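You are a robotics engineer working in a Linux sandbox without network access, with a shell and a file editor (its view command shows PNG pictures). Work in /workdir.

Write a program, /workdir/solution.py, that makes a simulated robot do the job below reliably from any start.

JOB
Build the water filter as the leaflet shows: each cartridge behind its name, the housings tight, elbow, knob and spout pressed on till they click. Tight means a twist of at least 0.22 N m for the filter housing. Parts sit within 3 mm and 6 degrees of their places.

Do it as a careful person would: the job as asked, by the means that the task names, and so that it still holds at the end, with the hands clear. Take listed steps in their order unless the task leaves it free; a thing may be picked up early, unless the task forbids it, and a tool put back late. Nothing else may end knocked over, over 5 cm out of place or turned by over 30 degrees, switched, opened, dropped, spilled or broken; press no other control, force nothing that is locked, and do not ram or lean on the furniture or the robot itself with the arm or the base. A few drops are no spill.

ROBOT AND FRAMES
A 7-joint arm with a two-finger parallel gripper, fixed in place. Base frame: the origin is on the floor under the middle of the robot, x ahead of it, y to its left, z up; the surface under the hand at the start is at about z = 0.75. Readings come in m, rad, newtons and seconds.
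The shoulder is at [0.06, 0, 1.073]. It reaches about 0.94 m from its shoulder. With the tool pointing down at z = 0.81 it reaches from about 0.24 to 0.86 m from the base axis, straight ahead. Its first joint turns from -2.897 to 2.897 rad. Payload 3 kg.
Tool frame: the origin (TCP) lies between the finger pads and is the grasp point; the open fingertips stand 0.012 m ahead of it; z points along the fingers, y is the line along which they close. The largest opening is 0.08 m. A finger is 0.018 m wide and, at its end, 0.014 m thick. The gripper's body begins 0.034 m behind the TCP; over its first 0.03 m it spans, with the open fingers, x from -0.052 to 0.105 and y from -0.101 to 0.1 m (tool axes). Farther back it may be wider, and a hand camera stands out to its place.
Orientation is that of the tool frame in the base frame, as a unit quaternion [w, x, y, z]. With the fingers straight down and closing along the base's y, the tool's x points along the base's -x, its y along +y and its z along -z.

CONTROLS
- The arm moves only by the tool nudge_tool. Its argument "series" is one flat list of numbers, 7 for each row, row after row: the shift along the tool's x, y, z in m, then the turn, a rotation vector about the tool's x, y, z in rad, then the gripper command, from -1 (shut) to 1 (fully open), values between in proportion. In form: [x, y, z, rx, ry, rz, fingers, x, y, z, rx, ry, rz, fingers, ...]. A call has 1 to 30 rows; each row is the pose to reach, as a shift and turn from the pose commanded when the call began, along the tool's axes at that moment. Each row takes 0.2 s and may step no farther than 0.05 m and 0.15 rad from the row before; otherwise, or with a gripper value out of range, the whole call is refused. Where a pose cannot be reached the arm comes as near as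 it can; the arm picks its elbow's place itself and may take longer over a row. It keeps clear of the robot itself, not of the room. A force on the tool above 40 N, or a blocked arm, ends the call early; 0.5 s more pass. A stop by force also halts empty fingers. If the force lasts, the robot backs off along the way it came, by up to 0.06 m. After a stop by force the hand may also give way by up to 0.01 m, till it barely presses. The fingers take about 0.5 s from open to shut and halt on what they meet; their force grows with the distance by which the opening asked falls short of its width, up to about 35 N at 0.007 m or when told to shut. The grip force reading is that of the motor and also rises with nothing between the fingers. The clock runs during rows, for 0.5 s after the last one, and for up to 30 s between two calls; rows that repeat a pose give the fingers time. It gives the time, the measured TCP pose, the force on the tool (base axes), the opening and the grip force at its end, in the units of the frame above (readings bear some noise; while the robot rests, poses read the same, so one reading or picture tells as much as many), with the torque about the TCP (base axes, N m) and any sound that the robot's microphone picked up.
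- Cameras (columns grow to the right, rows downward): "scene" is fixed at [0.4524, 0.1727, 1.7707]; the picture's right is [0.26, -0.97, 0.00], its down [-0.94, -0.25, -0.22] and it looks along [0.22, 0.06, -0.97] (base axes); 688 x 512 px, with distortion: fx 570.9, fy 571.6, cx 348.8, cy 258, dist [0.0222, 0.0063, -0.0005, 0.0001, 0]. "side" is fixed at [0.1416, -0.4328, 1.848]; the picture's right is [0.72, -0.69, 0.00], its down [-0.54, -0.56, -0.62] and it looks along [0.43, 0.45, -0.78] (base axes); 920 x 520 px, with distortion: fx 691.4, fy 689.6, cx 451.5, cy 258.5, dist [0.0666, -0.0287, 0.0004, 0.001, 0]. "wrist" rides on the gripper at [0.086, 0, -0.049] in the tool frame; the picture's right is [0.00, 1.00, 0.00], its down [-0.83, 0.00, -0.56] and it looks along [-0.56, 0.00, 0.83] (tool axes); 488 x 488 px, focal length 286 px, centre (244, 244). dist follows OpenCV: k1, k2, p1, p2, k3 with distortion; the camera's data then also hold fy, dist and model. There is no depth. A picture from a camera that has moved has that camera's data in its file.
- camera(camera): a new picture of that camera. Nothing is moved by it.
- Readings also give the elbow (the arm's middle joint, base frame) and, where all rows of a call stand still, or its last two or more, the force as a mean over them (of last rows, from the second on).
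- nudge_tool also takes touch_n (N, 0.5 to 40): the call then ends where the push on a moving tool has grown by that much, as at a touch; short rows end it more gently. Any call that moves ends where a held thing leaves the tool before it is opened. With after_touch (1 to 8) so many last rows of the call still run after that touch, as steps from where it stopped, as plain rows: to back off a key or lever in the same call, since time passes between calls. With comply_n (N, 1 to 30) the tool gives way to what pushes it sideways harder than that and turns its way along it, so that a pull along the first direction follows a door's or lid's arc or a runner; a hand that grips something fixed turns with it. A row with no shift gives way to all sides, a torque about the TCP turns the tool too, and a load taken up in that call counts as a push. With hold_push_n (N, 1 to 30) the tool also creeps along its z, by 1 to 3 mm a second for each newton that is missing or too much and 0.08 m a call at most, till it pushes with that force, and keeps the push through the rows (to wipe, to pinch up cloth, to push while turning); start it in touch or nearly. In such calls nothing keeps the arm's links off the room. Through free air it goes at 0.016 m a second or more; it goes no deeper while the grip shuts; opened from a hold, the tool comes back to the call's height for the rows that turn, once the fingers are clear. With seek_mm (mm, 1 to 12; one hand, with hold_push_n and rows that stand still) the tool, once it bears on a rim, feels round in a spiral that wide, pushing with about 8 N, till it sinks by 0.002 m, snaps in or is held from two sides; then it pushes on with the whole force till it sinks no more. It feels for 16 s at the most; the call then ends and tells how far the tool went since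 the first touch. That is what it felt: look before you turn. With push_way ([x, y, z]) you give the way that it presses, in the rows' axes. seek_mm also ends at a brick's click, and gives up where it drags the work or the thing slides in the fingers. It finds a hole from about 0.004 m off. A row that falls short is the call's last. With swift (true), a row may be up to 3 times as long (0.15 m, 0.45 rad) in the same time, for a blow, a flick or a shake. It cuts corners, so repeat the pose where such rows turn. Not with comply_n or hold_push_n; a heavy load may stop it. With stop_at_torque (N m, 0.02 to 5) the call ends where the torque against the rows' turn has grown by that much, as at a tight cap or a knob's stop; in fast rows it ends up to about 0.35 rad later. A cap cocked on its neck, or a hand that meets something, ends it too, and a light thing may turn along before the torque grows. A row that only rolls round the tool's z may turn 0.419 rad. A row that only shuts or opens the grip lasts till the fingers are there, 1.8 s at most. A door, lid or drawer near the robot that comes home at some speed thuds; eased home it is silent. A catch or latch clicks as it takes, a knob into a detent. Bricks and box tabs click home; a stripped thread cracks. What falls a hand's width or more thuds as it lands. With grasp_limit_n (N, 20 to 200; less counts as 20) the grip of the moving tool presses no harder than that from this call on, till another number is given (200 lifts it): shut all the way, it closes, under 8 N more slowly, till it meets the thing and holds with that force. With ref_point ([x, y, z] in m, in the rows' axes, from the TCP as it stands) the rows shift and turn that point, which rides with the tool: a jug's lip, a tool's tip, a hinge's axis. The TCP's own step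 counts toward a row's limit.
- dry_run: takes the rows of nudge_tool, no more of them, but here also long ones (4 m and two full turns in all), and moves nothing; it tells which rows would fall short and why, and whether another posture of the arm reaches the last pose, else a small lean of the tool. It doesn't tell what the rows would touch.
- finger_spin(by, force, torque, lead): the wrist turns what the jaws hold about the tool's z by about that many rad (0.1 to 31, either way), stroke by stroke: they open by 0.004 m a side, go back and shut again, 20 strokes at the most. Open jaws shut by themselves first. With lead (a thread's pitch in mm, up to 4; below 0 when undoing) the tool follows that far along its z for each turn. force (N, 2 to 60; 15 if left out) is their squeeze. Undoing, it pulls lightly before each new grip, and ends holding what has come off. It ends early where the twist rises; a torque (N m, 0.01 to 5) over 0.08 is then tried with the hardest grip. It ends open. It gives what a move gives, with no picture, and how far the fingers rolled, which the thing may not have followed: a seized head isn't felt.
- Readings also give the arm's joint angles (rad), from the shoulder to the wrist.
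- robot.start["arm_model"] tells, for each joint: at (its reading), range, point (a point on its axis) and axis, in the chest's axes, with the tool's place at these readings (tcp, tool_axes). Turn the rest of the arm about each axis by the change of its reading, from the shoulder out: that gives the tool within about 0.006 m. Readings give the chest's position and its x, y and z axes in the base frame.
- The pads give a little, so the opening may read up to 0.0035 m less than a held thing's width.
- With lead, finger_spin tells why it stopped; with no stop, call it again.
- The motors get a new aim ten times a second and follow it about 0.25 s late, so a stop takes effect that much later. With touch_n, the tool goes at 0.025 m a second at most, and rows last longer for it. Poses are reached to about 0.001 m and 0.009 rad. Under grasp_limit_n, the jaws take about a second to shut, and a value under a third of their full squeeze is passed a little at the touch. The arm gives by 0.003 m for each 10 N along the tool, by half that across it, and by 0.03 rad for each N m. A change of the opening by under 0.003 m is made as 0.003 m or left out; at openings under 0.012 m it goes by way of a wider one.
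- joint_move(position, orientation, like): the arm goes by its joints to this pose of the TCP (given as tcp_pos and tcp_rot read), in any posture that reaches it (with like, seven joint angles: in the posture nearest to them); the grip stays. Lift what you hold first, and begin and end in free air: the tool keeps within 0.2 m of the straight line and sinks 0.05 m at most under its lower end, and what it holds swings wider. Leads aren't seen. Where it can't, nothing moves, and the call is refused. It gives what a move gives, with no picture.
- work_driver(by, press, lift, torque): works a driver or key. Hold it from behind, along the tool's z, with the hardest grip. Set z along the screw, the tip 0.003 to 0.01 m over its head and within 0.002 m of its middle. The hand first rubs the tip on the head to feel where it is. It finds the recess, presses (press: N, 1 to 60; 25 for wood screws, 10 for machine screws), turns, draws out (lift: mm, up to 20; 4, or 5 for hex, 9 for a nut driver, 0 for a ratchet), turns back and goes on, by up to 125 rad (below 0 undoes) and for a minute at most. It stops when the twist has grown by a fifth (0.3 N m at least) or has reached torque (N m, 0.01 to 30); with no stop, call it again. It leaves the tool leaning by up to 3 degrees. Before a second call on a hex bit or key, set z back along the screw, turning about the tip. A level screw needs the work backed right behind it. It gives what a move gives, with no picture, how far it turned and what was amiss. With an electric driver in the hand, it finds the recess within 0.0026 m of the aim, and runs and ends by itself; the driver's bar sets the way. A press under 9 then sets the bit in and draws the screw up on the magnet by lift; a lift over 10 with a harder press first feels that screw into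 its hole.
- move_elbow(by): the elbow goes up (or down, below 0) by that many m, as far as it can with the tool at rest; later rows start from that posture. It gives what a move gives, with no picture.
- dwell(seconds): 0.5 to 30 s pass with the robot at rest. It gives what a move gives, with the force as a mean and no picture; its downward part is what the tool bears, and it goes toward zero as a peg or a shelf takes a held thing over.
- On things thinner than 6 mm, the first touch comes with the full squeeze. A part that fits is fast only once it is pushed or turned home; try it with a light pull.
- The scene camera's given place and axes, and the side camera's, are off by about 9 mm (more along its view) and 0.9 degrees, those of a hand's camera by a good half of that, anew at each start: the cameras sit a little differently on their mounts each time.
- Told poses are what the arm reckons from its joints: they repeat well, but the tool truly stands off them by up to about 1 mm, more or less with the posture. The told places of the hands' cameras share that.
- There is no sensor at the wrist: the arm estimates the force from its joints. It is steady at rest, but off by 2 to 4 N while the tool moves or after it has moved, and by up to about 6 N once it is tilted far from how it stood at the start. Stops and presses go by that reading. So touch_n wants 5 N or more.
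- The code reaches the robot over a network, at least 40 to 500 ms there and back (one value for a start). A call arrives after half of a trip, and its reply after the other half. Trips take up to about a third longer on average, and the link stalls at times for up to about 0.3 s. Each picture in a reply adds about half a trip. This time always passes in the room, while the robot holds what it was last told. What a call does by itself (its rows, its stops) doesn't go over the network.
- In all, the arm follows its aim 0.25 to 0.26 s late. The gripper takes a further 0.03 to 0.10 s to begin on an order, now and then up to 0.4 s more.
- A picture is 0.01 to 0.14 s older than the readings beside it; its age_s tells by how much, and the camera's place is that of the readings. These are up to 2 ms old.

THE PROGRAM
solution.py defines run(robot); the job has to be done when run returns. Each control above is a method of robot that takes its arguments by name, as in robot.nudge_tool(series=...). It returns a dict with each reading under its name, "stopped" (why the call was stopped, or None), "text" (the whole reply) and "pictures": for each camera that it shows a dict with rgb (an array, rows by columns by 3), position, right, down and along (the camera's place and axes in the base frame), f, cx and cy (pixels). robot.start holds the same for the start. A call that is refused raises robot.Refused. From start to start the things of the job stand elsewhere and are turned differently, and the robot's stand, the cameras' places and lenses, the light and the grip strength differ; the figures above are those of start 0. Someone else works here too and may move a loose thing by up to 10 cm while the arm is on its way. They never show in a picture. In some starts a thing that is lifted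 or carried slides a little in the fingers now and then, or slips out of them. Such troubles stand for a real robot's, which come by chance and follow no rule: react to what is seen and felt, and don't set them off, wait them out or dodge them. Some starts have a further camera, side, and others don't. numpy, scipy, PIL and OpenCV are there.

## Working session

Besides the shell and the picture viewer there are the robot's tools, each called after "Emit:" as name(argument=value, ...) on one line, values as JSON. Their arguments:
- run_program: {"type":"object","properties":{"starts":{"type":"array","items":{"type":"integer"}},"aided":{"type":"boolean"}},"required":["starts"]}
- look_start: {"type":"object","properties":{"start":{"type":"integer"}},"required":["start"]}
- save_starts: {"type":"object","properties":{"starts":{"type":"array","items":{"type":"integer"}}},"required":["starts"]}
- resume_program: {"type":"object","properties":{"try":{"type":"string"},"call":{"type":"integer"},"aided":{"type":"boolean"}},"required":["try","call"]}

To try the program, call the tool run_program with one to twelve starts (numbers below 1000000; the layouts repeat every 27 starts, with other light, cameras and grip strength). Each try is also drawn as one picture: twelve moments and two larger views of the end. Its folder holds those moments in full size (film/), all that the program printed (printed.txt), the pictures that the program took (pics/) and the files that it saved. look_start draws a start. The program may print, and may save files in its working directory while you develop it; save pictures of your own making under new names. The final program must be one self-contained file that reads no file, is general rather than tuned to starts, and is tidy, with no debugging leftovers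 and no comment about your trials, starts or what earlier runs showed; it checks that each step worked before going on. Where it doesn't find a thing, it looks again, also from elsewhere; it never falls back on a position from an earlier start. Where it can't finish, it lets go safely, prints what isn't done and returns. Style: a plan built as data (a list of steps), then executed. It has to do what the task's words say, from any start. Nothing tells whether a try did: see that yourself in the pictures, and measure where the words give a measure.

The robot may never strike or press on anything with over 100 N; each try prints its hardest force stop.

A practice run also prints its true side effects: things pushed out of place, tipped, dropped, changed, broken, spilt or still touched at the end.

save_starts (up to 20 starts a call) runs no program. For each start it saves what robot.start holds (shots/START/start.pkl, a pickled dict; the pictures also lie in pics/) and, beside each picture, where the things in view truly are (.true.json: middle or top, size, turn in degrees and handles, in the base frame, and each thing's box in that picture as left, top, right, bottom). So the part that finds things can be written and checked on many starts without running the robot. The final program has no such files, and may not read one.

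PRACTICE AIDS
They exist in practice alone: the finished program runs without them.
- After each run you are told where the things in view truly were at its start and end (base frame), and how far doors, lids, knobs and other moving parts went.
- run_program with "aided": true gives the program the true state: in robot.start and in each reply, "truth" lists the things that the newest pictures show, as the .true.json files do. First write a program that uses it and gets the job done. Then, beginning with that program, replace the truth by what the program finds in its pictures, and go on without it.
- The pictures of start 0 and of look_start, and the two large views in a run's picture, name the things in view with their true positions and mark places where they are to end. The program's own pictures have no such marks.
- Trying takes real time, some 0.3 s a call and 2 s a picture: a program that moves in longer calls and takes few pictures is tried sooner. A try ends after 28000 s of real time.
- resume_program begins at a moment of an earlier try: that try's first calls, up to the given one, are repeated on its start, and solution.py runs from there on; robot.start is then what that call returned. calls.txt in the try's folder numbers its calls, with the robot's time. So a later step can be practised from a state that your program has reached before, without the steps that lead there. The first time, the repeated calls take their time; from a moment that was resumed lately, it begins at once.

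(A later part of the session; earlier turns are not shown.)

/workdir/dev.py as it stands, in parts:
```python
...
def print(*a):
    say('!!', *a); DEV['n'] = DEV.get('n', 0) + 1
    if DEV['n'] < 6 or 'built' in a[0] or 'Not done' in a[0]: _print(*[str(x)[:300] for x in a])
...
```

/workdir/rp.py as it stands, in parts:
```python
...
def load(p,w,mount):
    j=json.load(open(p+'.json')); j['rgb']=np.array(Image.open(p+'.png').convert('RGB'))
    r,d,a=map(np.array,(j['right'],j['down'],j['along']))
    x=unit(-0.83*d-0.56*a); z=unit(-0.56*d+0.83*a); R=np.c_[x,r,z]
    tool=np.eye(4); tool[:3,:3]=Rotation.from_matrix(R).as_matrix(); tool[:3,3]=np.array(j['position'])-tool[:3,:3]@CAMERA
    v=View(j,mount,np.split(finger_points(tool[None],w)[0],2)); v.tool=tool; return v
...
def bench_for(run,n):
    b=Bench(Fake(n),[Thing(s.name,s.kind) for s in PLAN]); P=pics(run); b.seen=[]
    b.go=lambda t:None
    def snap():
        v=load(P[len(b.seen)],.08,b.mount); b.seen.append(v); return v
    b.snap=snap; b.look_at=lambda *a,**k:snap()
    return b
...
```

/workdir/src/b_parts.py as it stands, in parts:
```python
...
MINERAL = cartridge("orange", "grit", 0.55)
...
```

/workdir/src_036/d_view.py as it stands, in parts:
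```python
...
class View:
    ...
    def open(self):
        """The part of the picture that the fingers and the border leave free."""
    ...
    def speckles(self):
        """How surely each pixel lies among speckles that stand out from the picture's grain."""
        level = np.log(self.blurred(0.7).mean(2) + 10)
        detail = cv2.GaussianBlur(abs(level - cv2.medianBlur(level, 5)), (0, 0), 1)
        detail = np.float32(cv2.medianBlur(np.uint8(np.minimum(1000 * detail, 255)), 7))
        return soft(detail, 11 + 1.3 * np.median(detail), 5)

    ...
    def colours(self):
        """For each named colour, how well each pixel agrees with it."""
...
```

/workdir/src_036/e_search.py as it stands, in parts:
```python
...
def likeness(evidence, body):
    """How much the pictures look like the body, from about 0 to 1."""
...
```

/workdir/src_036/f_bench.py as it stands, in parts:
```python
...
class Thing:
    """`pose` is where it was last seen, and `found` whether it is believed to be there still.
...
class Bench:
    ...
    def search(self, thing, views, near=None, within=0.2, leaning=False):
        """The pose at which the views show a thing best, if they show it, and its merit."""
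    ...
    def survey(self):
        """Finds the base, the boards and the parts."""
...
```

View /workdir/viz/m.png

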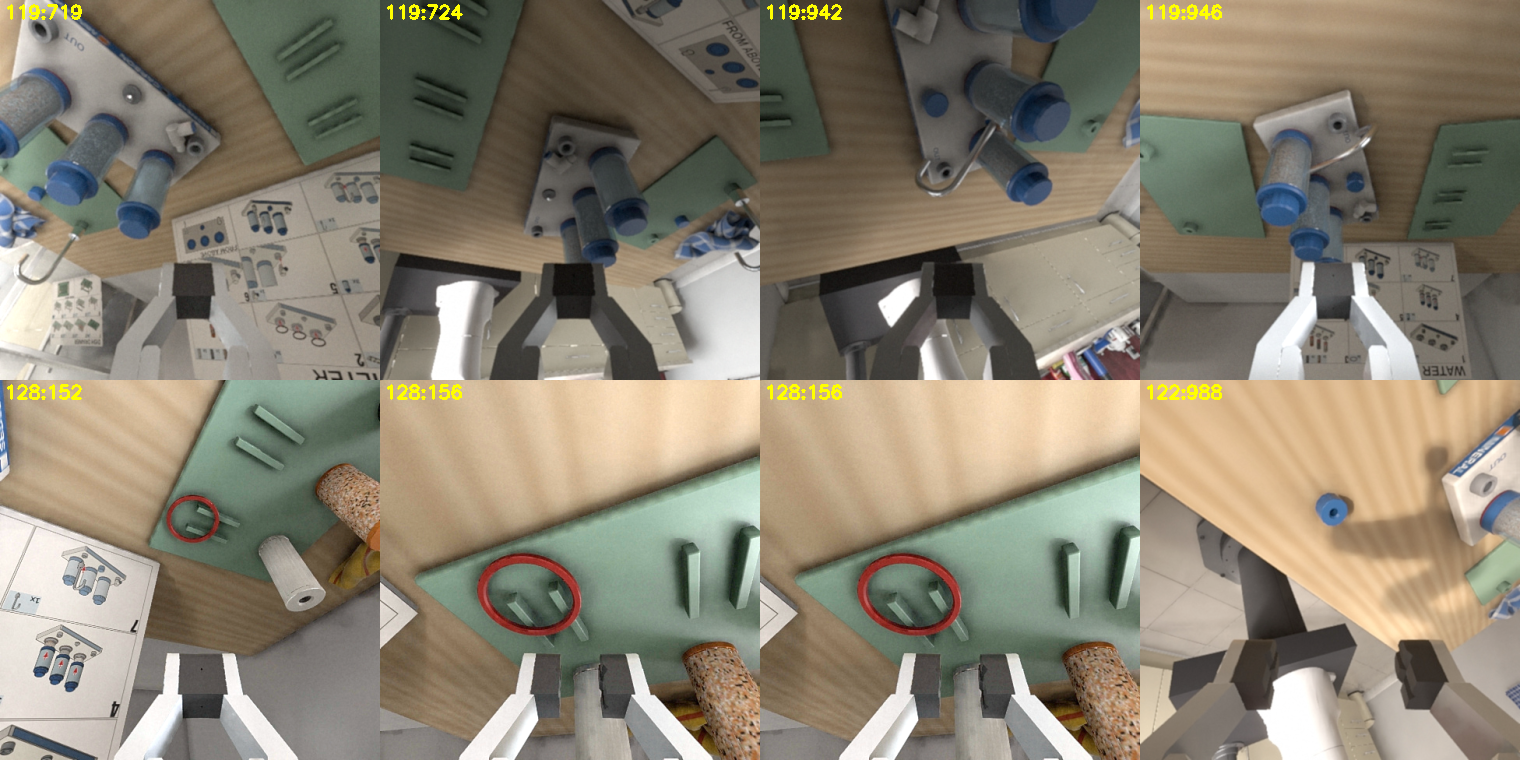

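Emit:
save_starts(starts=[118,119,122,123,124,125,127,128,129,130,131,132,133,134])

```text
shots/118: start.pkl, pics/000_scene.true.json, pics/000_wrist.true.json, pics/000_side.true.json
shots/119: start.pkl, pics/000_scene.true.json, pics/000_wrist.true.json, pics/000_side.true.json
shots/122: start.pkl, pics/000_scene.true.json, pics/000_wrist.true.json, pics/000_side.true.json
shots/123: start.pkl, pics/000_scene.true.json, pics/000_wrist.true.json, pics/000_side.true.json
shots/124: start.pkl, pics/000_scene.true.json, pics/000_wrist.true.json, pics/000_side.true.json
shots/125: start.pkl, pics/000_scene.true.json, pics/000_wrist.true.json, pics/000_side.true.json
shots/127: start.pkl, pics/000_scene.true.json, pics/000_wrist.true.json, pics/000_side.true.json
shots/128: start.pkl, pics/000_scene.true.json, pics/000_wrist.true.json, pics/000_side.true.json
shots/129: start.pkl, pics/000_scene.true.json, pics/000_wrist.true.json, pics/000_side.true.json
shots/130: start.pkl, pics/000_scene.true.json, pics/000_wrist.true.json, pics/000_side.true.json
shots/131: start.pkl, pics/000_scene.true.json, pics/000_wrist.true.json, pics/000_side.true.json
shots/132: start.pkl, pics/000_scene.true.json, pics/000_wrist.true.json, pics/000_side.true.json
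shots/133: start.pkl, pics/000_scene.true.json, pics/000_wrist.true.json, pics/000_side.true.json
shots/134: start.pkl, pics/000_scene.true.json, pics/000_wrist.true.json, pics/000_side.true.json
```

```bash
cd /workdir; awk '/STEP carbon/{p=1} /STEP mineral/{p=0} p' runs/038_start122/trace.txt | grep -v "move_elbow\|strain\|MISSED" | cut -c1-150 | tail -n +25; echo; awk -F'[][]' '$2>=985 && $2<=1022' runs/038_start122/trace.txt | grep -v move_elbow | cut -c1-150; echo;  awk -F'[][]' '$2>=152 && $2<=160' runs/038_start128/trace.txt | cut -c1-150; grep -c "met something" runs/038_start128/trace.txt; grep "^\[.*carbon" runs/038_start122/trace.txt | tail -2
```

```text
[414]     nudge_tool {'touch_n': 8.0} z=0.7752 F [-0.9, -0.6, 1.8] w 0.0396 stopped in row 3: TOUCH
[415]   feel left 2.9
[419]   stayed carbon cartridge True 0.57 err[0.1, 2.0, 0.1] z0.746 t90
[419]   grasp carbon cartridge w40 lean 39.6
[424]   support carbon cartridge 0.68 err[0.2, 1.5, 0.6] z0.746 t90
[429]   grasped w=39.9 bias [-0.2, -0.1, -1.2] [-0.1, -0.6, 0.0] 0.67
[431]   hold [0.0, 0.7, -0.0] [-0.0, 0.4, 0.0] sup 0.44 err[-0.4, 2.1, 0.6] z0.771 t90
[431]   bring to base lean 50.7
[435]   hold [-0.9, -0.1, -0.6] [-0.1, -0.3, 0.2] sup 0.37 err[-0.1, 1.1, 0.4] z0.816 t179
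[435]   support base 0.55 err[-0.3, 0.7, 1.4]
[438]   hold sup 0.54 err[-0.7, 0.5, 0.5] z0.814 t179
[438]   support base 0.55 err[-0.4, 0.5, 1.7]
[441]     nudge_tool {'touch_n': 6} z=0.8632 F [-1.7, -0.6, 2.9] w 0.0399 stopped in row 7: TOUCH
[442]   feel left 2.6
[452]   seated? carbon cartridge True 2 [0.72] err[0.1, 1.7, -0.0] z0.792 t180
[452]   inspect carbon cartridge [0.4, -1.5] 0.3 sup [0.72] err[0.1, 1.7, -0.0] z0.792 t180

[985]   spot knob True 2 err[-0.2, 1.1, 0.6] z0.75 t180
[988]   stayed knob True 0.69 err[-1.0, 0.9, 1.5] z0.75 t180
[988]   grasp knob w29 lean 47.7
[995]   support knob 0.73 err[-0.8, 0.6, 1.6] z0.75 t180
[1000]   grasped w=28.5 bias [0.4, -0.4, -1.1] [-0.0, 0.2, -2.9] 0.65
[1002]   hold sup 0.59 err[-0.4, 0.1, 0.7] z0.774 t179
[1002]   bring to base lean 49.7
[1006]   hold [-0.0, 0.4, -0.0] [1.5, 16.1, 2.1] sup 0.22 err[0.1, -0.8, 3.6] z0.878 t179
[1006] !! knob: it has slid in the fingers
[1008]   hold [-1.5, 0.1, -0.7] [-1.4, -11.6, -0.5] sup 0.21 err[-0.2, 2.3, 1.8] z0.903 t179
[1008]   bring to base lean 45.2
[1011]   hold [0.0, -0.0, 0.0] [-0.1, 0.6, -0.1] sup 0.42 err[0.9, 2.0, 1.7] z0.824 t175
[1011]   support base 0.60 err[0.2, 1.7, 1.5]
[1013]     nudge_tool {} z=0.8319 F [0.4, -0.4, -1.7] w 0.0285 stopped in row 1: the force on the tool passed its limit at 57 N (the readings are from
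[1013] !! knob: a move was cut short (stopped in row 1: the force on the tool passed its limit at 57 N (the readings are from after the stop); the com
[1015]   hold sup 0.38 err[0.0, 1.4, 1.7] z0.837 t175
[1015]   bring to base lean 44.7
[1017]   hold [0.0, 0.4, 0.0] [-0.3, 0.3, -0.2] sup 0.48 err[-0.8, 2.1, 1.4] z0.88 t176
[1017]   support base 0.56 err[-0.2, 1.8, 1.5]
[1019]     nudge_tool {} z=0.8323 F [0.6, -1.2, 1.4] w 0.0288 stopped in row 1: the force on the tool passed its limit at 59 N (the readings are from 
[1019] !! knob: a move was cut short (stopped in row 1: the force on the tool passed its limit at 59 N (the readings are from after the stop); the com
[1021]   hold [0.0, -0.1, 0.0] [-0.4, 1.8, -2.3] sup 0.36 err[0.0, 1.5, 1.1] z0.837 t175
[1021]   bring to table lean 42.8

[152]   stayed seal ring True 0.84 err[-0.2, 0.5, -0.2] z0.757 t10
[152]   grasp seal ring w4 lean 9.0
[154]     move_elbow {'by': 0.15} z=0.9499 F [-1.5, 0.5, -0.2] w 0.016 out of reach, approached as far as the arm can: row 1
[156]   support seal ring 0.75 err[-0.4, 0.6, 0.0] z0.757 t10
[159]   feel left 2.8
[160] !! seal ring: the fingers met something on their way to it
7
[452]   seated? carbon cartridge True 2 [0.72] err[0.1, 1.7, -0.0] z0.792 t180
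[452]   inspect carbon cartridge [0.4, -1.5] 0.3 sup [0.72] err[0.1, 1.7, -0.0] z0.792 t180
```

```bash
cd /workdir; export OMP_NUM_THREADS=1; cat > t64.py <<'EOF'
from rp import *
MINERAL.likely=0.38
for run in sys.argv[1:]:
    n=int(run.split('start')[1]); b=bench_for(run,n)
    def loc(t): raise Halt
    b.locate=loc; rec={}; sp=b.spot
    def spot(t,views,*a,**k):
        r=sp(t,views,*a,**k); rec[t]=views; return r
    b.spot=spot
    try: b.survey()
    except Halt: pass
    except Exception as e: print(run,'EXC',repr(e)); continue
    t=b.loose[5]; V=rec[t]; out=[]
    low=[(x.name[:3],round(b.likeness(x,rec[x])/x.kind.likely,2)) for x in b.loose if x.found and x is not t]
    tans=[(np.float32(v.colours['grit'])/(0.3+0.7*v.speckles()),v.speckles()) for v in V]
    for w in (0.3,0.6):
        for v,(tan,s) in zip(V,tans): v.colours['grit']=np.float16(tan*(w+(1-w)*s))
        x=Thing('m',replace(MINERAL,likely=0.1)); p,m=b.search(x,V); x.pose=p
        out.append('w%.1f true %.2f false %.2f'%(w,b.likeness(t,V) if t.found else -1,b.likeness(x,V) if p is not None else 0))
    print(run[-3:],*out,'lowest',*['%s %.2f'%x for x in sorted(low,key=lambda x:x[1])[:2]],[x.name for x in b.loose if not x.found] or '',flush=True)
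EOF
R=$(ls runs | grep '^023\|^026\|^036'); A=$(echo "$R" | awk 'NR%2'); B=$(echo "$R" | awk 'NR%2==0'); (python t64.py $A > o1.txt 2>&1 &) ; (python t64.py $B > o2.txt 2>&1 &); grep -n "carbon" runs/038_start122/calls.txt | head -1; python - <<'EOF'
import pickle
log=pickle.load(open('/workdir/runs/038_start122/log.pkl','rb')); last=None
for c,(n,k,r) in enumerate(log):
    for t in r.get('truth') or []:
        if 'carbon' in t['name'] and c>450 and t.get('tilt')!=last: print(c,t['centre'],t.get('tilt')); last=t.get('tilt')
EOF
grep "INJECT\|STEP\|grasp base" runs/038_start122/trace.txt | tail -n +11 | cut -c1-90 | head -12
```

```text
451 [0.555, -0.31, 0.837] 180
600 [0.582, -0.233, 0.798] 89
1012 [0.582, -0.235, 0.798] 90
[371] INJECT drop carbon cartridge 13 22 [577.0, -289.4, 890.7]
[452] STEP mineral cartridge t=1064 cpu 207 rss 359
[469] INJECT drop mineral cartridge 30 45 [574.0, -228.7, 891.6]
[545] STEP housing t=1279 cpu 245 rss 359
[559] INJECT drop housing 14 18 [620.0, -368.0, 1030.8]
[584] STEP housing t=1454 cpu 253 rss 359
[600] INJECT drop housing 24 56 [495.2, -399.7, 1031.1]
[696] STEP housing t=1801 cpu 278 rss 359
[713] INJECT drop housing 35 59 [452.4, -308.3, 1031.0]
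[776] STEP elbow t=2050 cpu 289 rss 359
[794] INJECT drop elbow 5 46 [281.6, -458.5, 848.7]
[902] STEP knob t=2347 cpu 343 rss 359
```

```bash
cd /workdir; ls; ps aux | grep -c t64; cat o1.txt; echo ----; cat o2.txt; cat t64.py; wc -l src/*.py
```

```text
cal.pkl
cam.py
cases
col.pkl
dev.py
dv.py
e1.py
e2.py
e3.py
e4.py
e5.py
e6.py
e7.py
e8.py
e9.py
exp.py
fs.py
g7.pkl
geo.py
h1.pkl
h2.pkl
inject.py
lg.py
lib0.py
meas2.py
meas3.py
mk.sh
mkcase.py
mon.sh
mon.txt
montage.py
mp.py
o1.txt
o2.txt
ob.py
ob2.py
pics
pm.py
pr.py
resume.py
rp.py
runs
sh.py
shots
solution.py
src
src_017
src_018
src_020
src_021
src_025
src_026
src_033
src_036
start0
sub.py
t1.py
t10.py
t11.py
t12.py
t13.py
t14.py
t15.py
t16.py
t17.py
t18.py
t19.py
t2.py
t20.py
t21.py
t22.py
t23.py
t24.py
t25.py
t26.py
t27.py
t28.py
t29.py
t3.py
t30.py
t31.py
t32.py
t33.py
t34.py
t35.py
t36.py
t37.py
t38.py
t39.py
t4.py
t40.py
t41.py
t42.py
t43.py
t44.py
t45.py
t46.py
t47.py
t48.py
t49.py
t5.py
t50.py
t51.py
t52.py
t53.py
t54.py
t55.py
t56.py
t57.py
t58.py
t59.py
t6.py
t60.py
t61.py
t62.py
t63.py
t64.py
t7.py
t8.py
t9.py
tr.py
tv.sh
viz
vw.py
3
----
from rp import *
MINERAL.likely=0.38
for run in sys.argv[1:]:
    n=int(run.split('start')[1]); b=bench_for(run,n)
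    def loc(t): raise Halt
    b.locate=loc; rec={}; sp=b.spot
    def spot(t,views,*a,**k):
        r=sp(t,views,*a,**k); rec[t]=views; return r
    b.spot=spot
    try: b.survey()
    except Halt: pass
    except Exception as e: print(run,'EXC',repr(e)); continue
    t=b.loose[5]; V=rec[t]; out=[]
    low=[(x.name[:3],round(b.likeness(x,rec[x])/x.kind.likely,2)) for x in b.loose if x.found and x is not t]
    tans=[(np.float32(v.colours['grit'])/(0.3+0.7*v.speckles()),v.speckles()) for v in V]
    for w in (0.3,0.6):
        for v,(tan,s) in zip(V,tans): v.colours['grit']=np.float16(tan*(w+(1-w)*s))
        x=Thing('m',replace(MINERAL,likely=0.1)); p,m=b.search(x,V); x.pose=p
        out.append('w%.1f true %.2f false %.2f'%(w,b.likeness(t,V) if t.found else -1,b.likeness(x,V) if p is not None else 0))
    print(run[-3:],*out,'lowest',*['%s %.2f'%x for x in sorted(low,key=lambda x:x[1])[:2]],[x.name for x in b.loose if not x.found] or '',flush=True)
   107 src/a_frames.py
   293 src/b_parts.py
   311 src/c_arm.py
   320 src/d_view.py
   143 src/e_search.py
   448 src/f_bench.py
   187 src/g_route.py
   295 src/h_hand.py
   254 src/i_plan.py
  2358 total
```

```bash
cd /workdir; cat src/a_frames.py src/b_parts.py src/c_arm.py
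```

```text
"""Builds the water filter: rings, cartridges, housings, elbow, knob and spout.

Things are found by fitting their shapes to pictures of the wrist camera. Every grip, view and
path is chosen against a height map of what was seen. PLAN, at the end, lists the steps.
"""
import copy
import re
from contextlib import suppress
from dataclasses import dataclass, replace
from functools import cached_property
from typing import Callable, NamedTuple

import cv2
import numpy as np
from scipy import ndimage
from scipy.spatial import ConvexHull, KDTree
from scipy.spatial.transform import Rotation

MM = 0.001
DEG = np.pi / 180
TABLE = 0.75
X, Y, Z = np.eye(3)


class Mishap(Exception):
    """Something did not go as planned; the step is tried again from a fresh look."""


# ---------------------------------------------------------------------------------------------
# Poses (4 x 4 matrices)
# ---------------------------------------------------------------------------------------------

def pose_of(at=(0, 0, 0), turn=(0, 0, 0)):
    """A pose from a place and a rotation vector."""
    pose = np.eye(4)
    pose[:3, :3] = Rotation.from_rotvec(turn).as_matrix()
    pose[:3, 3] = at
    return pose


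def turned(axis, angle):
    return pose_of(turn=np.multiply(axis, angle))


def shifted(pose, by):
    return pose_of(at=by) @ pose


def placed(pose, points):
    """Points taken through a pose, or through each of a stack of poses."""
    return np.asarray(points) @ np.swapaxes(pose[..., :3, :3], -1, -2) + pose[..., None, :3, 3]


def turn_of(pose):
    return Rotation.from_matrix(pose[..., :3, :3]).as_rotvec()


def between(first, second):
    """The second pose as seen from the first."""
    return np.linalg.inv(first) @ second


def unit(vectors):
    return vectors / (np.linalg.norm(vectors, axis=-1, keepdims=True) + 1e-12)


def length(vectors):
    return np.linalg.norm(vectors, axis=-1)


def wrapped(angle):
    return (angle + np.pi) % (2 * np.pi) - np.pi


def heading(angle):
    return np.array([np.cos(angle), np.sin(angle), 0.0])


def spread(low, high, spacing):
    """Evenly spaced values that include both ends."""
    return np.linspace(low, high, int(np.ceil(abs(high - low) / spacing - 1e-9)) + 1)


def some(points, most):
    return points[np.linspace(0, len(points) - 1, min(most, len(points))).astype(int)]


def lattice(*axes):
    return np.stack(np.meshgrid(*axes, indexing="ij"), -1).reshape(-1, len(axes))


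def box_points(x, y, z, spacing):
    """Points on the faces of a box whose sides are given as ranges in mm."""
    points = lattice(*(spread(*side, spacing) for side in (x, y, z)))
    on_face = (points == points.min(0)).any(1) | (points == points.max(0)).any(1)
    return points[on_face] * MM


def circle(axis, count):
    """Unit vectors all round an axis."""
    first = unit(np.cross(axis, X if abs(axis[0]) < 0.9 else Y))
    angles = (np.arange(count)[:, None] + 0.5) * 2 * np.pi / count
    return np.cos(angles) * first + np.sin(angles) * np.cross(axis, first)


SPINS = np.array([turned(Z, angle) for angle in np.arange(0, 360, 15) * DEG])
DOWNWARD = turned(Y, np.pi)


# ---------------------------------------------------------------------------------------------
# The parts: shapes (given in mm), ways to rest and ways to be gripped
# ---------------------------------------------------------------------------------------------

class Cone(NamedTuple):
    """A cylinder or cone. `edges` names what shows: rims a and b, and the sides s."""
    a: tuple
    b: tuple
    radius_a: float
    radius_b: float
    colour: str = ""
    edges: str = "abs"
    opaque: bool = True
    bulky: bool = True


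class Grip(NamedTuple):
    tool: np.ndarray
    width: float
    opening: float
    cost: float


def upright(bottom, top, radius, colour="", edges="abs", at=(0, 0), top_radius=None, **flags):
    return Cone((*at, bottom), (*at, top), radius, top_radius or radius, colour, edges, **flags)


def mark(height, radius, at=(0, 0)):
    """The rim of a hole."""
    return upright(height - 0.1, height, radius, edges="b", at=at, opaque=False, bulky=False)


def pipe(points, radius, colour, edges="s", **flags):
    return [Cone(a, b, radius, radius, colour, edges, **flags) for a, b in zip(points, points[1:])]


def rounded_edge(half_x, half_y, height, radius):
    x, y, z = half_x - radius, half_y - radius, height - radius
    return pipe([(-x, -y, z), (x, -y, z), (x, y, z), (-x, y, z), (-x, -y, z)], radius, "")


class Shape:
    """Cones, perhaps on a slab (half length, half width, height, colour), sampled in metres."""

    def __init__(self, cones, slab=None):
        self.slab = None if slab is None else np.array(slab[:3]) * MM
        rims, sides, coats, skin, solids = [], [], [], [], []
        for cone in cones:
            a, b = np.array(cone.a) * MM, np.array(cone.b) * MM
            radii = np.array([cone.radius_a, cone.radius_b]) * MM
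            axis, span = unit(b - a), length(b - a)
            for name, centre, radius in zip("ab", (a, b), radii):
                if name in cone.edges:
                    out = circle(axis, int(14 + radius / (1.2 * MM)))
                    rims.append(np.c_[centre + radius * out, np.cross(axis, out)])
            if "s" in cone.edges:
                count = int(np.clip(span / (3 * MM), 1, 10 + span / (16 * MM)))
                sides += [np.r_[a + share * (b - a), axis, np.interp(share, (0, 1), radii)]
                          for share in (np.arange(count) + 0.5) / count]
            if cone.colour:
                coats += [(cone.colour, point) for point in self.surface(a, b, radii, 6 * MM, 0.7)]
            if cone.bulky:
                skin.append(self.surface(a, b, radii, 1.3 * MM, 0.0))
            if cone.opaque:
                solids.append(np.r_[a, axis, span, radii.min()])
        if slab is not None:
            x, y, z = self.slab
            faces = box_points((-slab[0], slab[0]), (-slab[1], slab[1]), (0, slab[2]), 1.5)
            skin.append(faces[faces[:, 2] > 0])
            across = np.linspace(-0.93, 0.93, 9)
            coats += [(slab[3], point) for point in lattice(across * x, across * y, [z])]
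        self.rims, self.sides = np.vstack(rims or [np.empty((0, 6))]), np.reshape(sides, (-1, 7))
        self.solids = np.reshape(solids, (-1, 8))
        self.skin = np.vstack(skin)
        self.coat = np.array([point for _, point in coats])
        self.coat_colour = np.array([colour for colour, _ in coats])
        self.ground = "wood" if slab is not None and slab[3] == "green" else "ground"
        self.middle = (self.skin.min(0) + self.skin.max(0)) / 2
        self.size = length(self.skin - self.middle).max()

    @property
    def outline(self):
        return some(self.skin, 300)

    def joined(self, other, pose):
        """This shape with another one fixed to it."""
        whole = copy.copy(self)
        for name in ("rims", "sides", "solids", "skin", "coat"):
            rows = getattr(other, name).copy()
            rows[:, :3] = placed(pose, rows[:, :3])
            if rows.shape[1] > 3:
                rows[:, 3:6] = rows[:, 3:6] @ pose[:3, :3].T
            setattr(whole, name, np.vstack([getattr(self, name), rows]))
        whole.coat_colour = np.concatenate([self.coat_colour, other.coat_colour])
        whole.size = length(whole.skin - whole.middle).max()
        return whole

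    @staticmethod
    def surface(a, b, radii, spacing, lid_from):
        """Points on a cone's wall and on its lids."""
        axis = unit(b - a)
        count = max(1, int(np.ceil(length(b - a) / spacing)))
        hoops = [(a + share * (b - a), np.interp(share, (0, 1), radii))
                 for share in ((np.arange(count) + 0.5) / count if lid_from else
                               np.linspace(0, 1, count + 1))]
        for centre, radius in zip((a, b), radii):
            hoops += [(centre, r) for r in ([lid_from * radius] if lid_from else
                                            np.arange(0, radius, spacing))]
        return np.vstack([centre + radius * circle(axis, int(3 + 2 * np.pi * radius / spacing))
                          for centre, radius in hoops])


def grips_at(point, closing, width, leans, cost=0.0, clearance=10, backs=(0,)):
    """Grips on a point (mm) with the fingers closing along an axis and leaning about it."""
    facing = turned(Z, np.arctan2(-closing[0], closing[1]))
    return [Grip(pose_of(np.array(point) * MM) @ facing @ turned(Y, lean * DEG) @ DOWNWARD
                 @ pose_of(-back * MM * Z), width * MM, min(width + 2 * clearance, 80) * MM,
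                 cost + 0.12 * back)
            for lean in leans for back in backs]


def both_ways(point, closing, *args, **options):
    """The same grips with the camera on either side."""
    return grips_at(point, closing, *args, **options) + grips_at(point, -closing, *args, **options)


@dataclass(eq=False)
class Kind:
    """A kind of thing.

    likely: the likeness from which it counts as seen; rests: its poses on level ground at height
    zero, upright first; slants: its tilts (degrees) when it leans on something; spacing: the step
    of a search for it; play: how far its height and tilt stray from a rest; faults: how it may sit
    amiss on its seat; rise: how far it may stand above those poses or its seat; stemmed: it stands
    upright only in a holder; squat: it can be let go tilted.
    """
    shape: Shape
    likely: float
    rests: tuple = (np.eye(4),)
    slants: tuple = ()
    grips: tuple = ()
    round: bool = False
    spacing: float = 3.5 * MM
    play: tuple = (1 * MM, 0.4 * DEG)
    faults: tuple = ()
    rise: float = 3 * MM
    stemmed: bool = False
    squat: bool = False

    def spins_freely(self, pose):
        """Whether turning it about the vertical changes nothing."""
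        return self.round and abs(pose[2, 2]) > 0.9

    @property
    def leaning_rests(self):
        tilts = [turned(Y, slant * DEG) for slant in self.slants]
        return [shifted(tilt, -placed(tilt, self.shape.skin)[:, 2].min() * Z) for tilt in tilts]


def lying(radius, side=1):
    return pose_of(radius * MM * Z, side * 90 * DEG * Y)


def while_lying(radius, places, cost, leans=(0,), rolls=(0,)):
    """Grips that serve to shift a lying part. Places: (point, closing axis, width)."""
    return [grip._replace(tool=turned(Z, roll * DEG) @ between(lying(radius, side), grip.tool))
            for side in (1, -1) for (along, across), closing, width in places
            for clearance, extra in ((8, 0), (4, 2)) for roll in rolls
            for grip in both_ways((side * along, across, radius), closing, width, leans,
                                  cost + extra, clearance, (12 - 0.6 * radius, 12 - 0.3 * radius))]


BOSSES = [(-88, 28), (0, 28), (88, 28)]
INLET, VALVE, OUTLET = (-108, -46), (0, -46), (108, -46)
PLATE_TOP, BOSS_TOP, SOCKET_TOP = 28, 42, 44
LEANS = range(-60, 61, 10)
STEEP_LEANS = [*range(-65, -24, 5), *range(25, 66, 5)]
SIDE_LEANS = [*range(-135, -74, 15), *range(75, 136, 15)]
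TWISTED = tuple(turned(Z, angle * DEG) for angle in (-10, 10))

BASE = Kind(
    Shape(rounded_edge(135, 70, PLATE_TOP, 3)
          + [cone for at in BOSSES for cone in (
              upright(PLATE_TOP, 39.7, 23.8, "grey", at=at),
              upright(39.7, BOSS_TOP, 23.8, "", "b", at, 21.9),
              upright(BOSS_TOP, 55, 6, "", "s", at, bulky=False),
              upright(55, 58, 6, "", "b", at, 3, bulky=False))]
          + [cone for at in (INLET, OUTLET) for cone in (
              upright(PLATE_TOP, SOCKET_TOP, 11.7, "grey", at=at), mark(SOCKET_TOP, 8.2, at))]
          + [upright(PLATE_TOP, 33.3, 12, "grey", at=VALVE),
             upright(33.3, 45, 4, "", "s", VALVE)],
          slab=(135, 70, PLATE_TOP, "grey")),
    likely=0.45, spacing=8 * MM,
    grips=[grip for point, width, cost in (((0, 28, 42.5), 47.6, 0), ((*VALVE, 47.5), 8, 6),
                                           ((*OUTLET, 45), 23.4, 9))
           for closing in (X, Y) for grip in both_ways(point, closing, width, (-20, 0, 20), cost, 7,
                                                       backs=(0, 3))])

PINS = Shape([upright(BOSS_TOP, 58, 6, at=at) for at in BOSSES])

BOARD = Kind(Shape(rounded_edge(160, 105, 8, 1), slab=(160, 105, 8, "green")), likely=0.3,
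             spacing=12 * MM)
HOLDER = Shape([upright(0, 16, 14.4, "green"), mark(16, 6.5)])
HOLDERS = [(-100, 58, 8), (115, 58, 8)]

RING = Kind(
    Shape([upright(0.4, 3.6, r, edges="ab", opaque=False, bulky=False) for r in (29, 24.8)]
          + pipe([(*26.9 * heading(angle)[:2], 2) for angle in spread(0, 2 * np.pi, 0.4)],
                 2.05, "red", "")),
    grips=[Grip(pose_of((0, 27 * MM, tips * MM)) @ turned(X, -roll * DEG) @ turned(Z, side)
                @ DOWNWARD @ pose_of(-12 * MM * Z), 4.4 * MM, 16 * MM, cost + 0.1 * roll)
           for tips, cost in ((-0.3, 0.0), (0.8, 1.0)) for roll in (0, 4, 8, 12)
           for side in (0, np.pi)]
    + [grip._replace(tool=pose_of((0, 27 * MM, 2 * MM), -roll * DEG * X) @ grip.tool)
       for roll in (25, 40) for grip in both_ways((0, 0, 0), Y, 4.4, (-25, 0, 25), 4.0, 7, (8,))],
    likely=0.36, rests=(np.eye(4), pose_of(8 * MM * Z)), slants=(30, 45, 60, 75), round=True,
    squat=True, spacing=2 * MM, play=(3 * MM, 3 * DEG), rise=0.7 * MM,
    faults=tuple(pose_of(6.7 * MM * Z, 14 * DEG * axis) for axis in circle(Z, 10)))
SEAL_PRESS, = grips_at((0, 0, 15.5), Y, 50, (0,), clearance=12)


def cartridge(colour, body_colour, likely):
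    return Kind(
        Shape([upright(0, 5, 20.8, colour), upright(5, 85, 19.8, body_colour, "s"),
               upright(85, 90, 20.8, colour), mark(90, 6.5), mark(0, 6.5)]),
        likely, rests=(np.eye(4), lying(20.8)), slants=(30, 45, 60, 75), round=True,
        grips=grips_at((0, 0, 72), Y, 40, LEANS, clearance=12, backs=(0, 4))
        + [grip for height in (20, 45, 70) for clearance, back in ((10, 0), (4, 6))
           for grip in grips_at((0, 0, height), Y, 40, SIDE_LEANS, 1.0, clearance, (back,))])


SEDIMENT = cartridge("white", "white", 0.47)
CARBON = cartridge("black", "black", 0.35)
MINERAL = cartridge("orange", "grit", 0.55)

CAP_GRIP, = grips_at((0, 0, 127), Y, 40, (0,))
HOUSING = Kind(
    Shape([upright(0, 14.5, 29.2, "blue"), upright(14.5, 104, 28, "", "s"),
           upright(104, 110, 28.4, "blue"), upright(110, 126, 20, "blue", "as"),
           upright(126, 128, 20, "blue", "b", top_radius=18)]),
    likely=0.42, rests=(np.eye(4), lying(29)), slants=(30, 50, 70, 110, 130), round=True,
    grips=grips_at((0, 0, 125.5), Y, 40, range(-20, 21, 10), backs=(0, 2.5))
    + grips_at((0, 0, 105), Y, 57, LEANS, cost=2.5)
    + [grip for height in (35, 65, 90) for clearance, back in ((10, 0), (4, 6))
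       for grip in grips_at((0, 0, height), Y, 56.5, SIDE_LEANS, 2.5, clearance, (back,))])

KNOB = Kind(
    Shape([upright(0, 18.5, 14.7, "blue"), upright(18.5, 20, 14.7, "blue", "", top_radius=13),
           mark(0, 4.2)]),
    likely=0.45, rests=(np.eye(4), lying(14.6), pose_of(20 * MM * Z, np.pi * Y)),
< truncated lines 360-411 >
...np.repeat([1.0, -1.0], len(FINGER))
HAND = np.vstack([box_points((-21, 21), (-102, 102), (-44, -34), 10),
                  box_points((-32, 32), (-104, 104), (-100, -50), 11),
                  box_points((-52, -25), (-18, 18), (-90, -39), 9),
                  box_points((72, 105), (-20, 20), (-85, -39), 9),
                  box_points((32, 72), (-14, 14), (-100, -60), 14),
                  box_points((-45, 45), (-85, 45), (-165, -100), 18)])
LINK_BALL = 0.056 * np.vstack([[-Z], circle(Z, 12), unit(circle(Z, 10) - 0.8 * Z)])


def finger_points(tools, openings):
    """The fingers' outline for a stack of tool poses, each with its own opening."""
    apart = np.reshape(openings, (-1, 1, 1)) / 2 * FINGER_SIDE[:, None]
    return placed(tools, FINGERS) + apart * tools[:, None, :3, 1]


class Relief:
    """The highest point of things over each cell of the table, widened by several margins."""

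    CELL = 2 * MM
    MARGINS = np.array([2, 4, 8, 14, 22]) * MM

    def __init__(self, points, floor=TABLE):
        self.floor, self.corner = floor, points[:, :2].min(0) - 0.03
        size = ((points[:, :2].max(0) + 0.03 - self.corner) / self.CELL).astype(int) + 1
        self.height = np.full(size, floor, np.float32)
        np.maximum.at(self.height, self.cells(points), points[:, 2])
        widths = 2 * np.round(self.MARGINS / self.CELL).astype(int) + 1
        self.widened = np.stack([
            cv2.dilate(self.height, cv2.getStructuringElement(cv2.MORPH_ELLIPSE, (width, width)))
            for width in widths])

    def cells(self, points):
        index = ((points[..., :2] - self.corner) / self.CELL).astype(np.int32)
        return tuple(np.clip(index[..., k], 0, self.height.shape[k] - 1) for k in (0, 1))

    def gap(self, points):
        """The least distance from each set of points to the relief; below zero if inside it."""
        cells, heights = self.cells(points), points[..., 2].astype(np.float32)
        above = np.stack([(heights - layer[cells]).min(-1) for layer in self.widened], -1)
        gap = np.hypot(np.r_[0, self.MARGINS[:-1]], np.maximum(above, 0)).min(-1)
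        return np.where(above[..., 0] < 0, above[..., 0], np.minimum(gap, self.MARGINS[-1]))

    def fringe(self, layer):
        """Points just outside the things, at their height."""
        inner, outer = self.widened[layer - 1], self.widened[layer]
        cells = np.argwhere((outer > self.floor) & (inner == self.floor))
        return np.c_[self.corner + (cells + 0.5) * self.CELL, outer[tuple(cells.T)]]

    def buried(self, points):
        """The share of the points that lie inside things."""
        return (points[:, 2] < self.height[self.cells(points)] - 4 * MM).mean()

    def is_bare(self, points):
        """Whether nothing stands at or next to any of the points."""
        return (self.widened[2][self.cells(points)] <= self.floor).all()

    def lift_to_clear(self, points):
        """How far the points have to rise to pass over everything with the widest margin."""
        return float((self.widened[-1][self.cells(points)] - points[..., 2]).max()
                     + self.MARGINS[-1])


# ---------------------------------------------------------------------------------------------
# The arm
# ---------------------------------------------------------------------------------------------

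class Linkage:
    """The arm's kinematics, with the third joint kept straight."""

    REACH = 0.712
    EASY_REACH = 0.67

    def __init__(self, start):
        model = start["arm_model"]
        chest, tool = np.eye(4), np.eye(4)
        chest[:3] = np.c_[np.transpose(start["chest axes"]), start["chest position"]]
        tool[:3] = np.c_[np.transpose(model["tool_axes"]), model["tcp"]]
        self.tool = chest @ tool
        self.rest, self.limits = np.array(model["at"]), np.array(model["range"])
        self.points = placed(chest, model["point"])
        self.axes = unit(np.array(model["axis"]) @ chest[:3, :3].T)
        self.shoulder = self.points[1]
        wrist = placed(np.linalg.inv(self.tool), self.points[5:6])[0]
        self.wrist_back, self.wrist_aside = -wrist[2], length(wrist[:2])

    def azimuth(self, places):
        return np.arctan2(places[..., 1] - self.shoulder[1], places[..., 0] - self.shoulder[0])

    def radius(self, places):
        return length((places - self.shoulder)[..., :2])

    def stretch(self, tools):
        """About how far the wrist is from the shoulder at these tool poses."""
        along = tools[..., :3, 2]
        home = self.shoulder - tools[..., :3, 3] + self.wrist_back * along
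        aside = unit(home - (home * along).sum(-1, keepdims=True) * along)
        return length(home - self.wrist_aside * aside)

    def forward(self, joints):
        """Tool poses, and each joint's point and axis, for a stack of joint angles."""
        frame = np.tile(np.eye(4), (len(joints), 1, 1))
        link = frame.copy()
        points, axes = [], []
        for point, axis, angle in zip(self.points, self.axes, (joints - self.rest).T):
            points.append(frame[:, :3, :3] @ point + frame[:, :3, 3])
            axes.append(frame[:, :3, :3] @ axis)
            link[:, :3, :3] = Rotation.from_rotvec(angle[:, None] * axis).as_matrix()
            link[:, :3, 3] = point - link[:, :3, :3] @ point
            frame = frame @ link
        return frame @ self.tool, np.stack(points, 1), np.stack(axes, 1)

    def solve(self, tools, wrist=None):
        """Joint angles for tool poses, their least margin to a limit, and the forearm's outline.

        With `wrist`, the last three joints are kept near those angles."""
        joints = np.tile([0, 0.5, 0, 1.6, 0, 1.0, 0], (len(tools), 1))
        joints[:, 0] = self.azimuth(tools[:, :3, 3])
        joints[:, 6] = joints[:, 0] - lean_and_spin(tools)[1]
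        if wrist is not None:
            joints = np.c_[self.solve(tools)[0][:, :4], np.tile(wrist, (len(tools), 1))]
        for _ in range(20):
            now, points, axes = self.forward(joints)
            error = np.c_[4 * (tools - now)[:, :3, 3], turn_of(tools @ np.linalg.inv(now))]
            slopes = np.concatenate([4 * np.cross(axes, now[:, None, :3, 3] - points), axes], 2)
            slopes[:, 2] = 0
            normal = slopes @ np.swapaxes(slopes, 1, 2) + 0.003 * np.eye(7)
            joints += np.clip(np.linalg.solve(normal, slopes @ error[..., None])[..., 0], -0.4, 0.4)
            joints[:, 3] = np.maximum(joints[:, 3], 0.55)
        middle = self.limits[6].mean() if wrist is None else wrist[2]
        joints[:, 6] = middle + wrapped(joints[:, 6] - middle)
        margin = np.minimum(joints - self.limits[:, 0], self.limits[:, 1] - joints).min(1)
        margin[length(error) > 0.01] = -1
        return joints, margin, self.forearm(tools, points[:, 3], points[:, 5], axes[:, 5])

    def forearm(self, tools, elbow, wrist, across):
        behind = tools[:, :3, 3] - self.wrist_back * tools[:, :3, 2]
        balls = [behind, (behind + wrist) / 2, wrist - 0.025 * across, wrist + 0.075 * across]
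        balls += [wrist + share * (elbow - wrist) + aside * across
                  for share, aside in ((0.15, 0.06), (0.3, 0.04), (0.5, 0.0))]
        return (np.stack(balls, 1)[:, :, None] + LINK_BALL).reshape(len(tools), -1, 3)

    def course(self, first, last, joints):
        """Poses round the shoulder from one to another, turned as the joints turn evenly."""
        shares = np.linspace(0, 1, 80)[:, None]
        ends = np.vstack([self.solve(first[None], joints[4:])[0], self.solve(last[None])[0]])
        tools = self.forward(ends[0] + shares * (ends[1] - ends[0]))[0]
        misses = [turn_of(between(tools[k], end)) for k, end in ((0, first), (-1, last))]
        amends = Rotation.from_rotvec((1 - shares) * misses[0] + shares * misses[1])
        tools[:, :3, :3] = tools[:, :3, :3] @ amends.as_matrix()
        places = np.array([first[:3, 3], last[:3, 3]])
        ends = np.c_[self.azimuth(places), self.radius(places), places[:, 2]]
        azimuths, radii, heights = (ends[0] + shares * (ends[1] - ends[0])).T
        tools[:, :3, 3] = np.c_[self.shoulder[0] + radii * np.cos(azimuths),
                                self.shoulder[1] + radii * np.sin(azimuths), heights]
        steps = between(tools[:-1], tools[1:])
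        strides = np.maximum(length(steps[:, :3, 3]) / 0.04, length(turn_of(steps)) / 0.09)
        return some(tools, int(strides.sum()) + 2)


def lean_and_spin(tools):
    """Splits tool poses into a lean (a level rotation vector) and a spin about the vertical."""
    x, y, z, w = Rotation.from_matrix((tools @ DOWNWARD)[..., :3, :3]).as_quat().T
    spin = 2 * np.arctan2(z, w)
    lean = Rotation.from_quat(np.transpose([x, y, z, w])) * Rotation.from_rotvec(
        -np.multiply.outer(spin, Z))
    return lean.as_rotvec(), spin


GIVE = 0.3 * MM  # by which the arm gives way to each newton


class Arm:
    """Moves the tool, and keeps the newest readings."""

    def __init__(self, robot):
        self.robot = robot
        self.linkage = Linkage(robot.start)
        self.opening, self.clicked = robot.start["gripper_width"], False
        self.note(robot.start)

    def note(self, reading):
        self.reading = reading
        self.pose = pose_of(reading["tcp_pos"],
                            Rotation.from_quat(np.roll(reading["tcp_rot"], -1)).as_rotvec())
        self.width = reading["gripper_width"]
        self.force = np.array(reading["wrist_force"])
        for sound in re.findall("click|snap|pop", str(reading.get("heard", ""))):
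            self.clicked = sound != "pop"
        return reading["stopped"]

    def follow(self, poses, **options):
        """Runs through the poses, one row each. Returns why it was stopped, if it was."""
        grip = float(np.clip(self.opening / 0.04 - 1, -1, 1))
        origin, poses = self.pose, list(poses)
        while poses:
            rows, last = [], origin
            while poses and len(rows) < 30 and (not rows or length(rows[-1][3:6]) < 2.2):
                last = poses.pop(0)
                step = between(origin, last)
                rows.append(np.r_[step[:3, 3], turn_of(step), grip])
            series = np.concatenate(rows).tolist()
            stopped = self.note(self.robot.nudge_tool(series=series, **options))
            if stopped and "left the tool" in stopped:
                raise Mishap("the part slipped from the fingers")
            if stopped or "out of reach" in self.reading["text"]:
                return stopped or "out of reach"
            origin = last
        return None

    @staticmethod
    def line(first, last, stride):
        """Rows from one pose straight to another."""
        way, turn = (last - first)[:3, 3], turn_of(between(first, last))
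        count = max(1, int(np.ceil(max(length(way) / stride, length(turn) / 0.1))))
        return [shifted(first, share * way) @ pose_of(turn=share * turn)
                for share in np.arange(1, count + 1) / count]

    def move(self, goal, stride=0.015, **options):
        return self.follow(self.line(self.pose, goal, stride), **options)

    def move_freely(self, goal, stride=0.015):
        """A straight move through free air that ends right at the goal."""
        self.expect_free(self.move(goal, stride))
        self.settle(goal)

    def feel(self, goal, force=8.0, stride=0.004):
        """Moves gently toward the goal until something is met. Returns how much way is left."""
        left = np.inf
        for _ in range(3):
            stopped = self.move(goal, stride, touch_n=force)
            before, left = left, length((goal - self.pose)[:3, 3])
            if not stopped or before - left < 1 * MM:
                break
        return left

    def push_down(self, force, seek=0.0):
        """Pushes down with a force, after feeling for a hole `seek` far round; then eases off."""
        idle, down = self.force[2], self.pose[:3, :3].T @ -Z
        self.follow([self.pose] * 10, hold_push_n=force, push_way=down.tolist(),
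                    **({"seek_mm": seek / MM} if seek else {}))
        for _ in range(3):
            if self.force[2] - idle > 9:
                self.follow([shifted(self.pose, (self.force[2] - idle - 6) * GIVE * Z)] * 3)

    def settle(self, goal):
        if length((goal - self.pose)[:3, 3]) > 0.6 * MM:
            self.expect_free(self.move(goal))

    @staticmethod
    def expect_free(stopped):
        if stopped:
            raise Mishap(f"a move was cut short ({stopped})")

    def set_fingers(self, opening):
        """Opens or shuts the fingers and waits for them; 0 shuts with full force."""
        self.opening = opening
        self.follow([self.pose] * 3)

    def within_reach(self, tool):
        """The pose, drawn toward the shoulder as far as the arm's length demands."""
        while self.linkage.stretch(tool) > Linkage.REACH:
            tool = shifted(tool, -2 * MM * heading(self.linkage.azimuth(tool[:3, 3])))
        return tool

    def raise_elbow(self):
        """Brings the elbow back up if it has drifted aside."""
        if abs(self.reading["joint angles"][2]) > 0.5:
            with suppress(self.robot.Refused):
                self.note(self.robot.move_elbow(by=0.15))

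    def travel(self, goal, relief, load=np.empty((0, 3))):
        """Goes up, across and down to the goal, with a load (tool frame) clear of the relief."""
        self.raise_elbow()
        ends, level = (self.pose, goal), max(self.pose[2, 3], goal[2, 3])
        for _ in range(3):
            first, last = (self.within_reach(shifted(end, (level - end[2, 3]) * Z)) for end in ends)
            across = self.linkage.course(first, last, self.reading["joint angles"])
            across = np.array([self.within_reach(tool) for tool in across])
            outline = np.concatenate([placed(across, np.vstack([HAND, load])),
                                      finger_points(across, max(self.width, self.opening)),
                                      self.linkage.solve(across)[2]], 1)
            lift = max(relief.lift_to_clear(outline), 0)
            across[:, 2, 3] += lift
            level += lift
            if lift < 5 * MM:
                break
        across = [self.within_reach(tool) for tool in across]
        rows = self.upright_line(self.pose, across[0]) + across[:1]
        for before, after in zip(across, across[1:]):
            rows += self.line(before, after, 0.045)
        rows += across[-1:] * 2 + self.upright_line(goal, across[-1])[-2::-1] + [goal] * 2
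        self.expect_free(self.follow(rows))
        self.settle(goal)

    def upright_line(self, low, high):
        """Rows from a low pose to one above it, which stay plumb as long as the reach allows."""
        rows = [low]
        for rise in spread(0, high[2, 3] - low[2, 3], 0.025)[1:]:
            rows += self.line(rows[-1], self.within_reach(shifted(low, rise * Z)), 0.03)
        return rows[1:] + self.line(rows[-1], high, 0.03)
```

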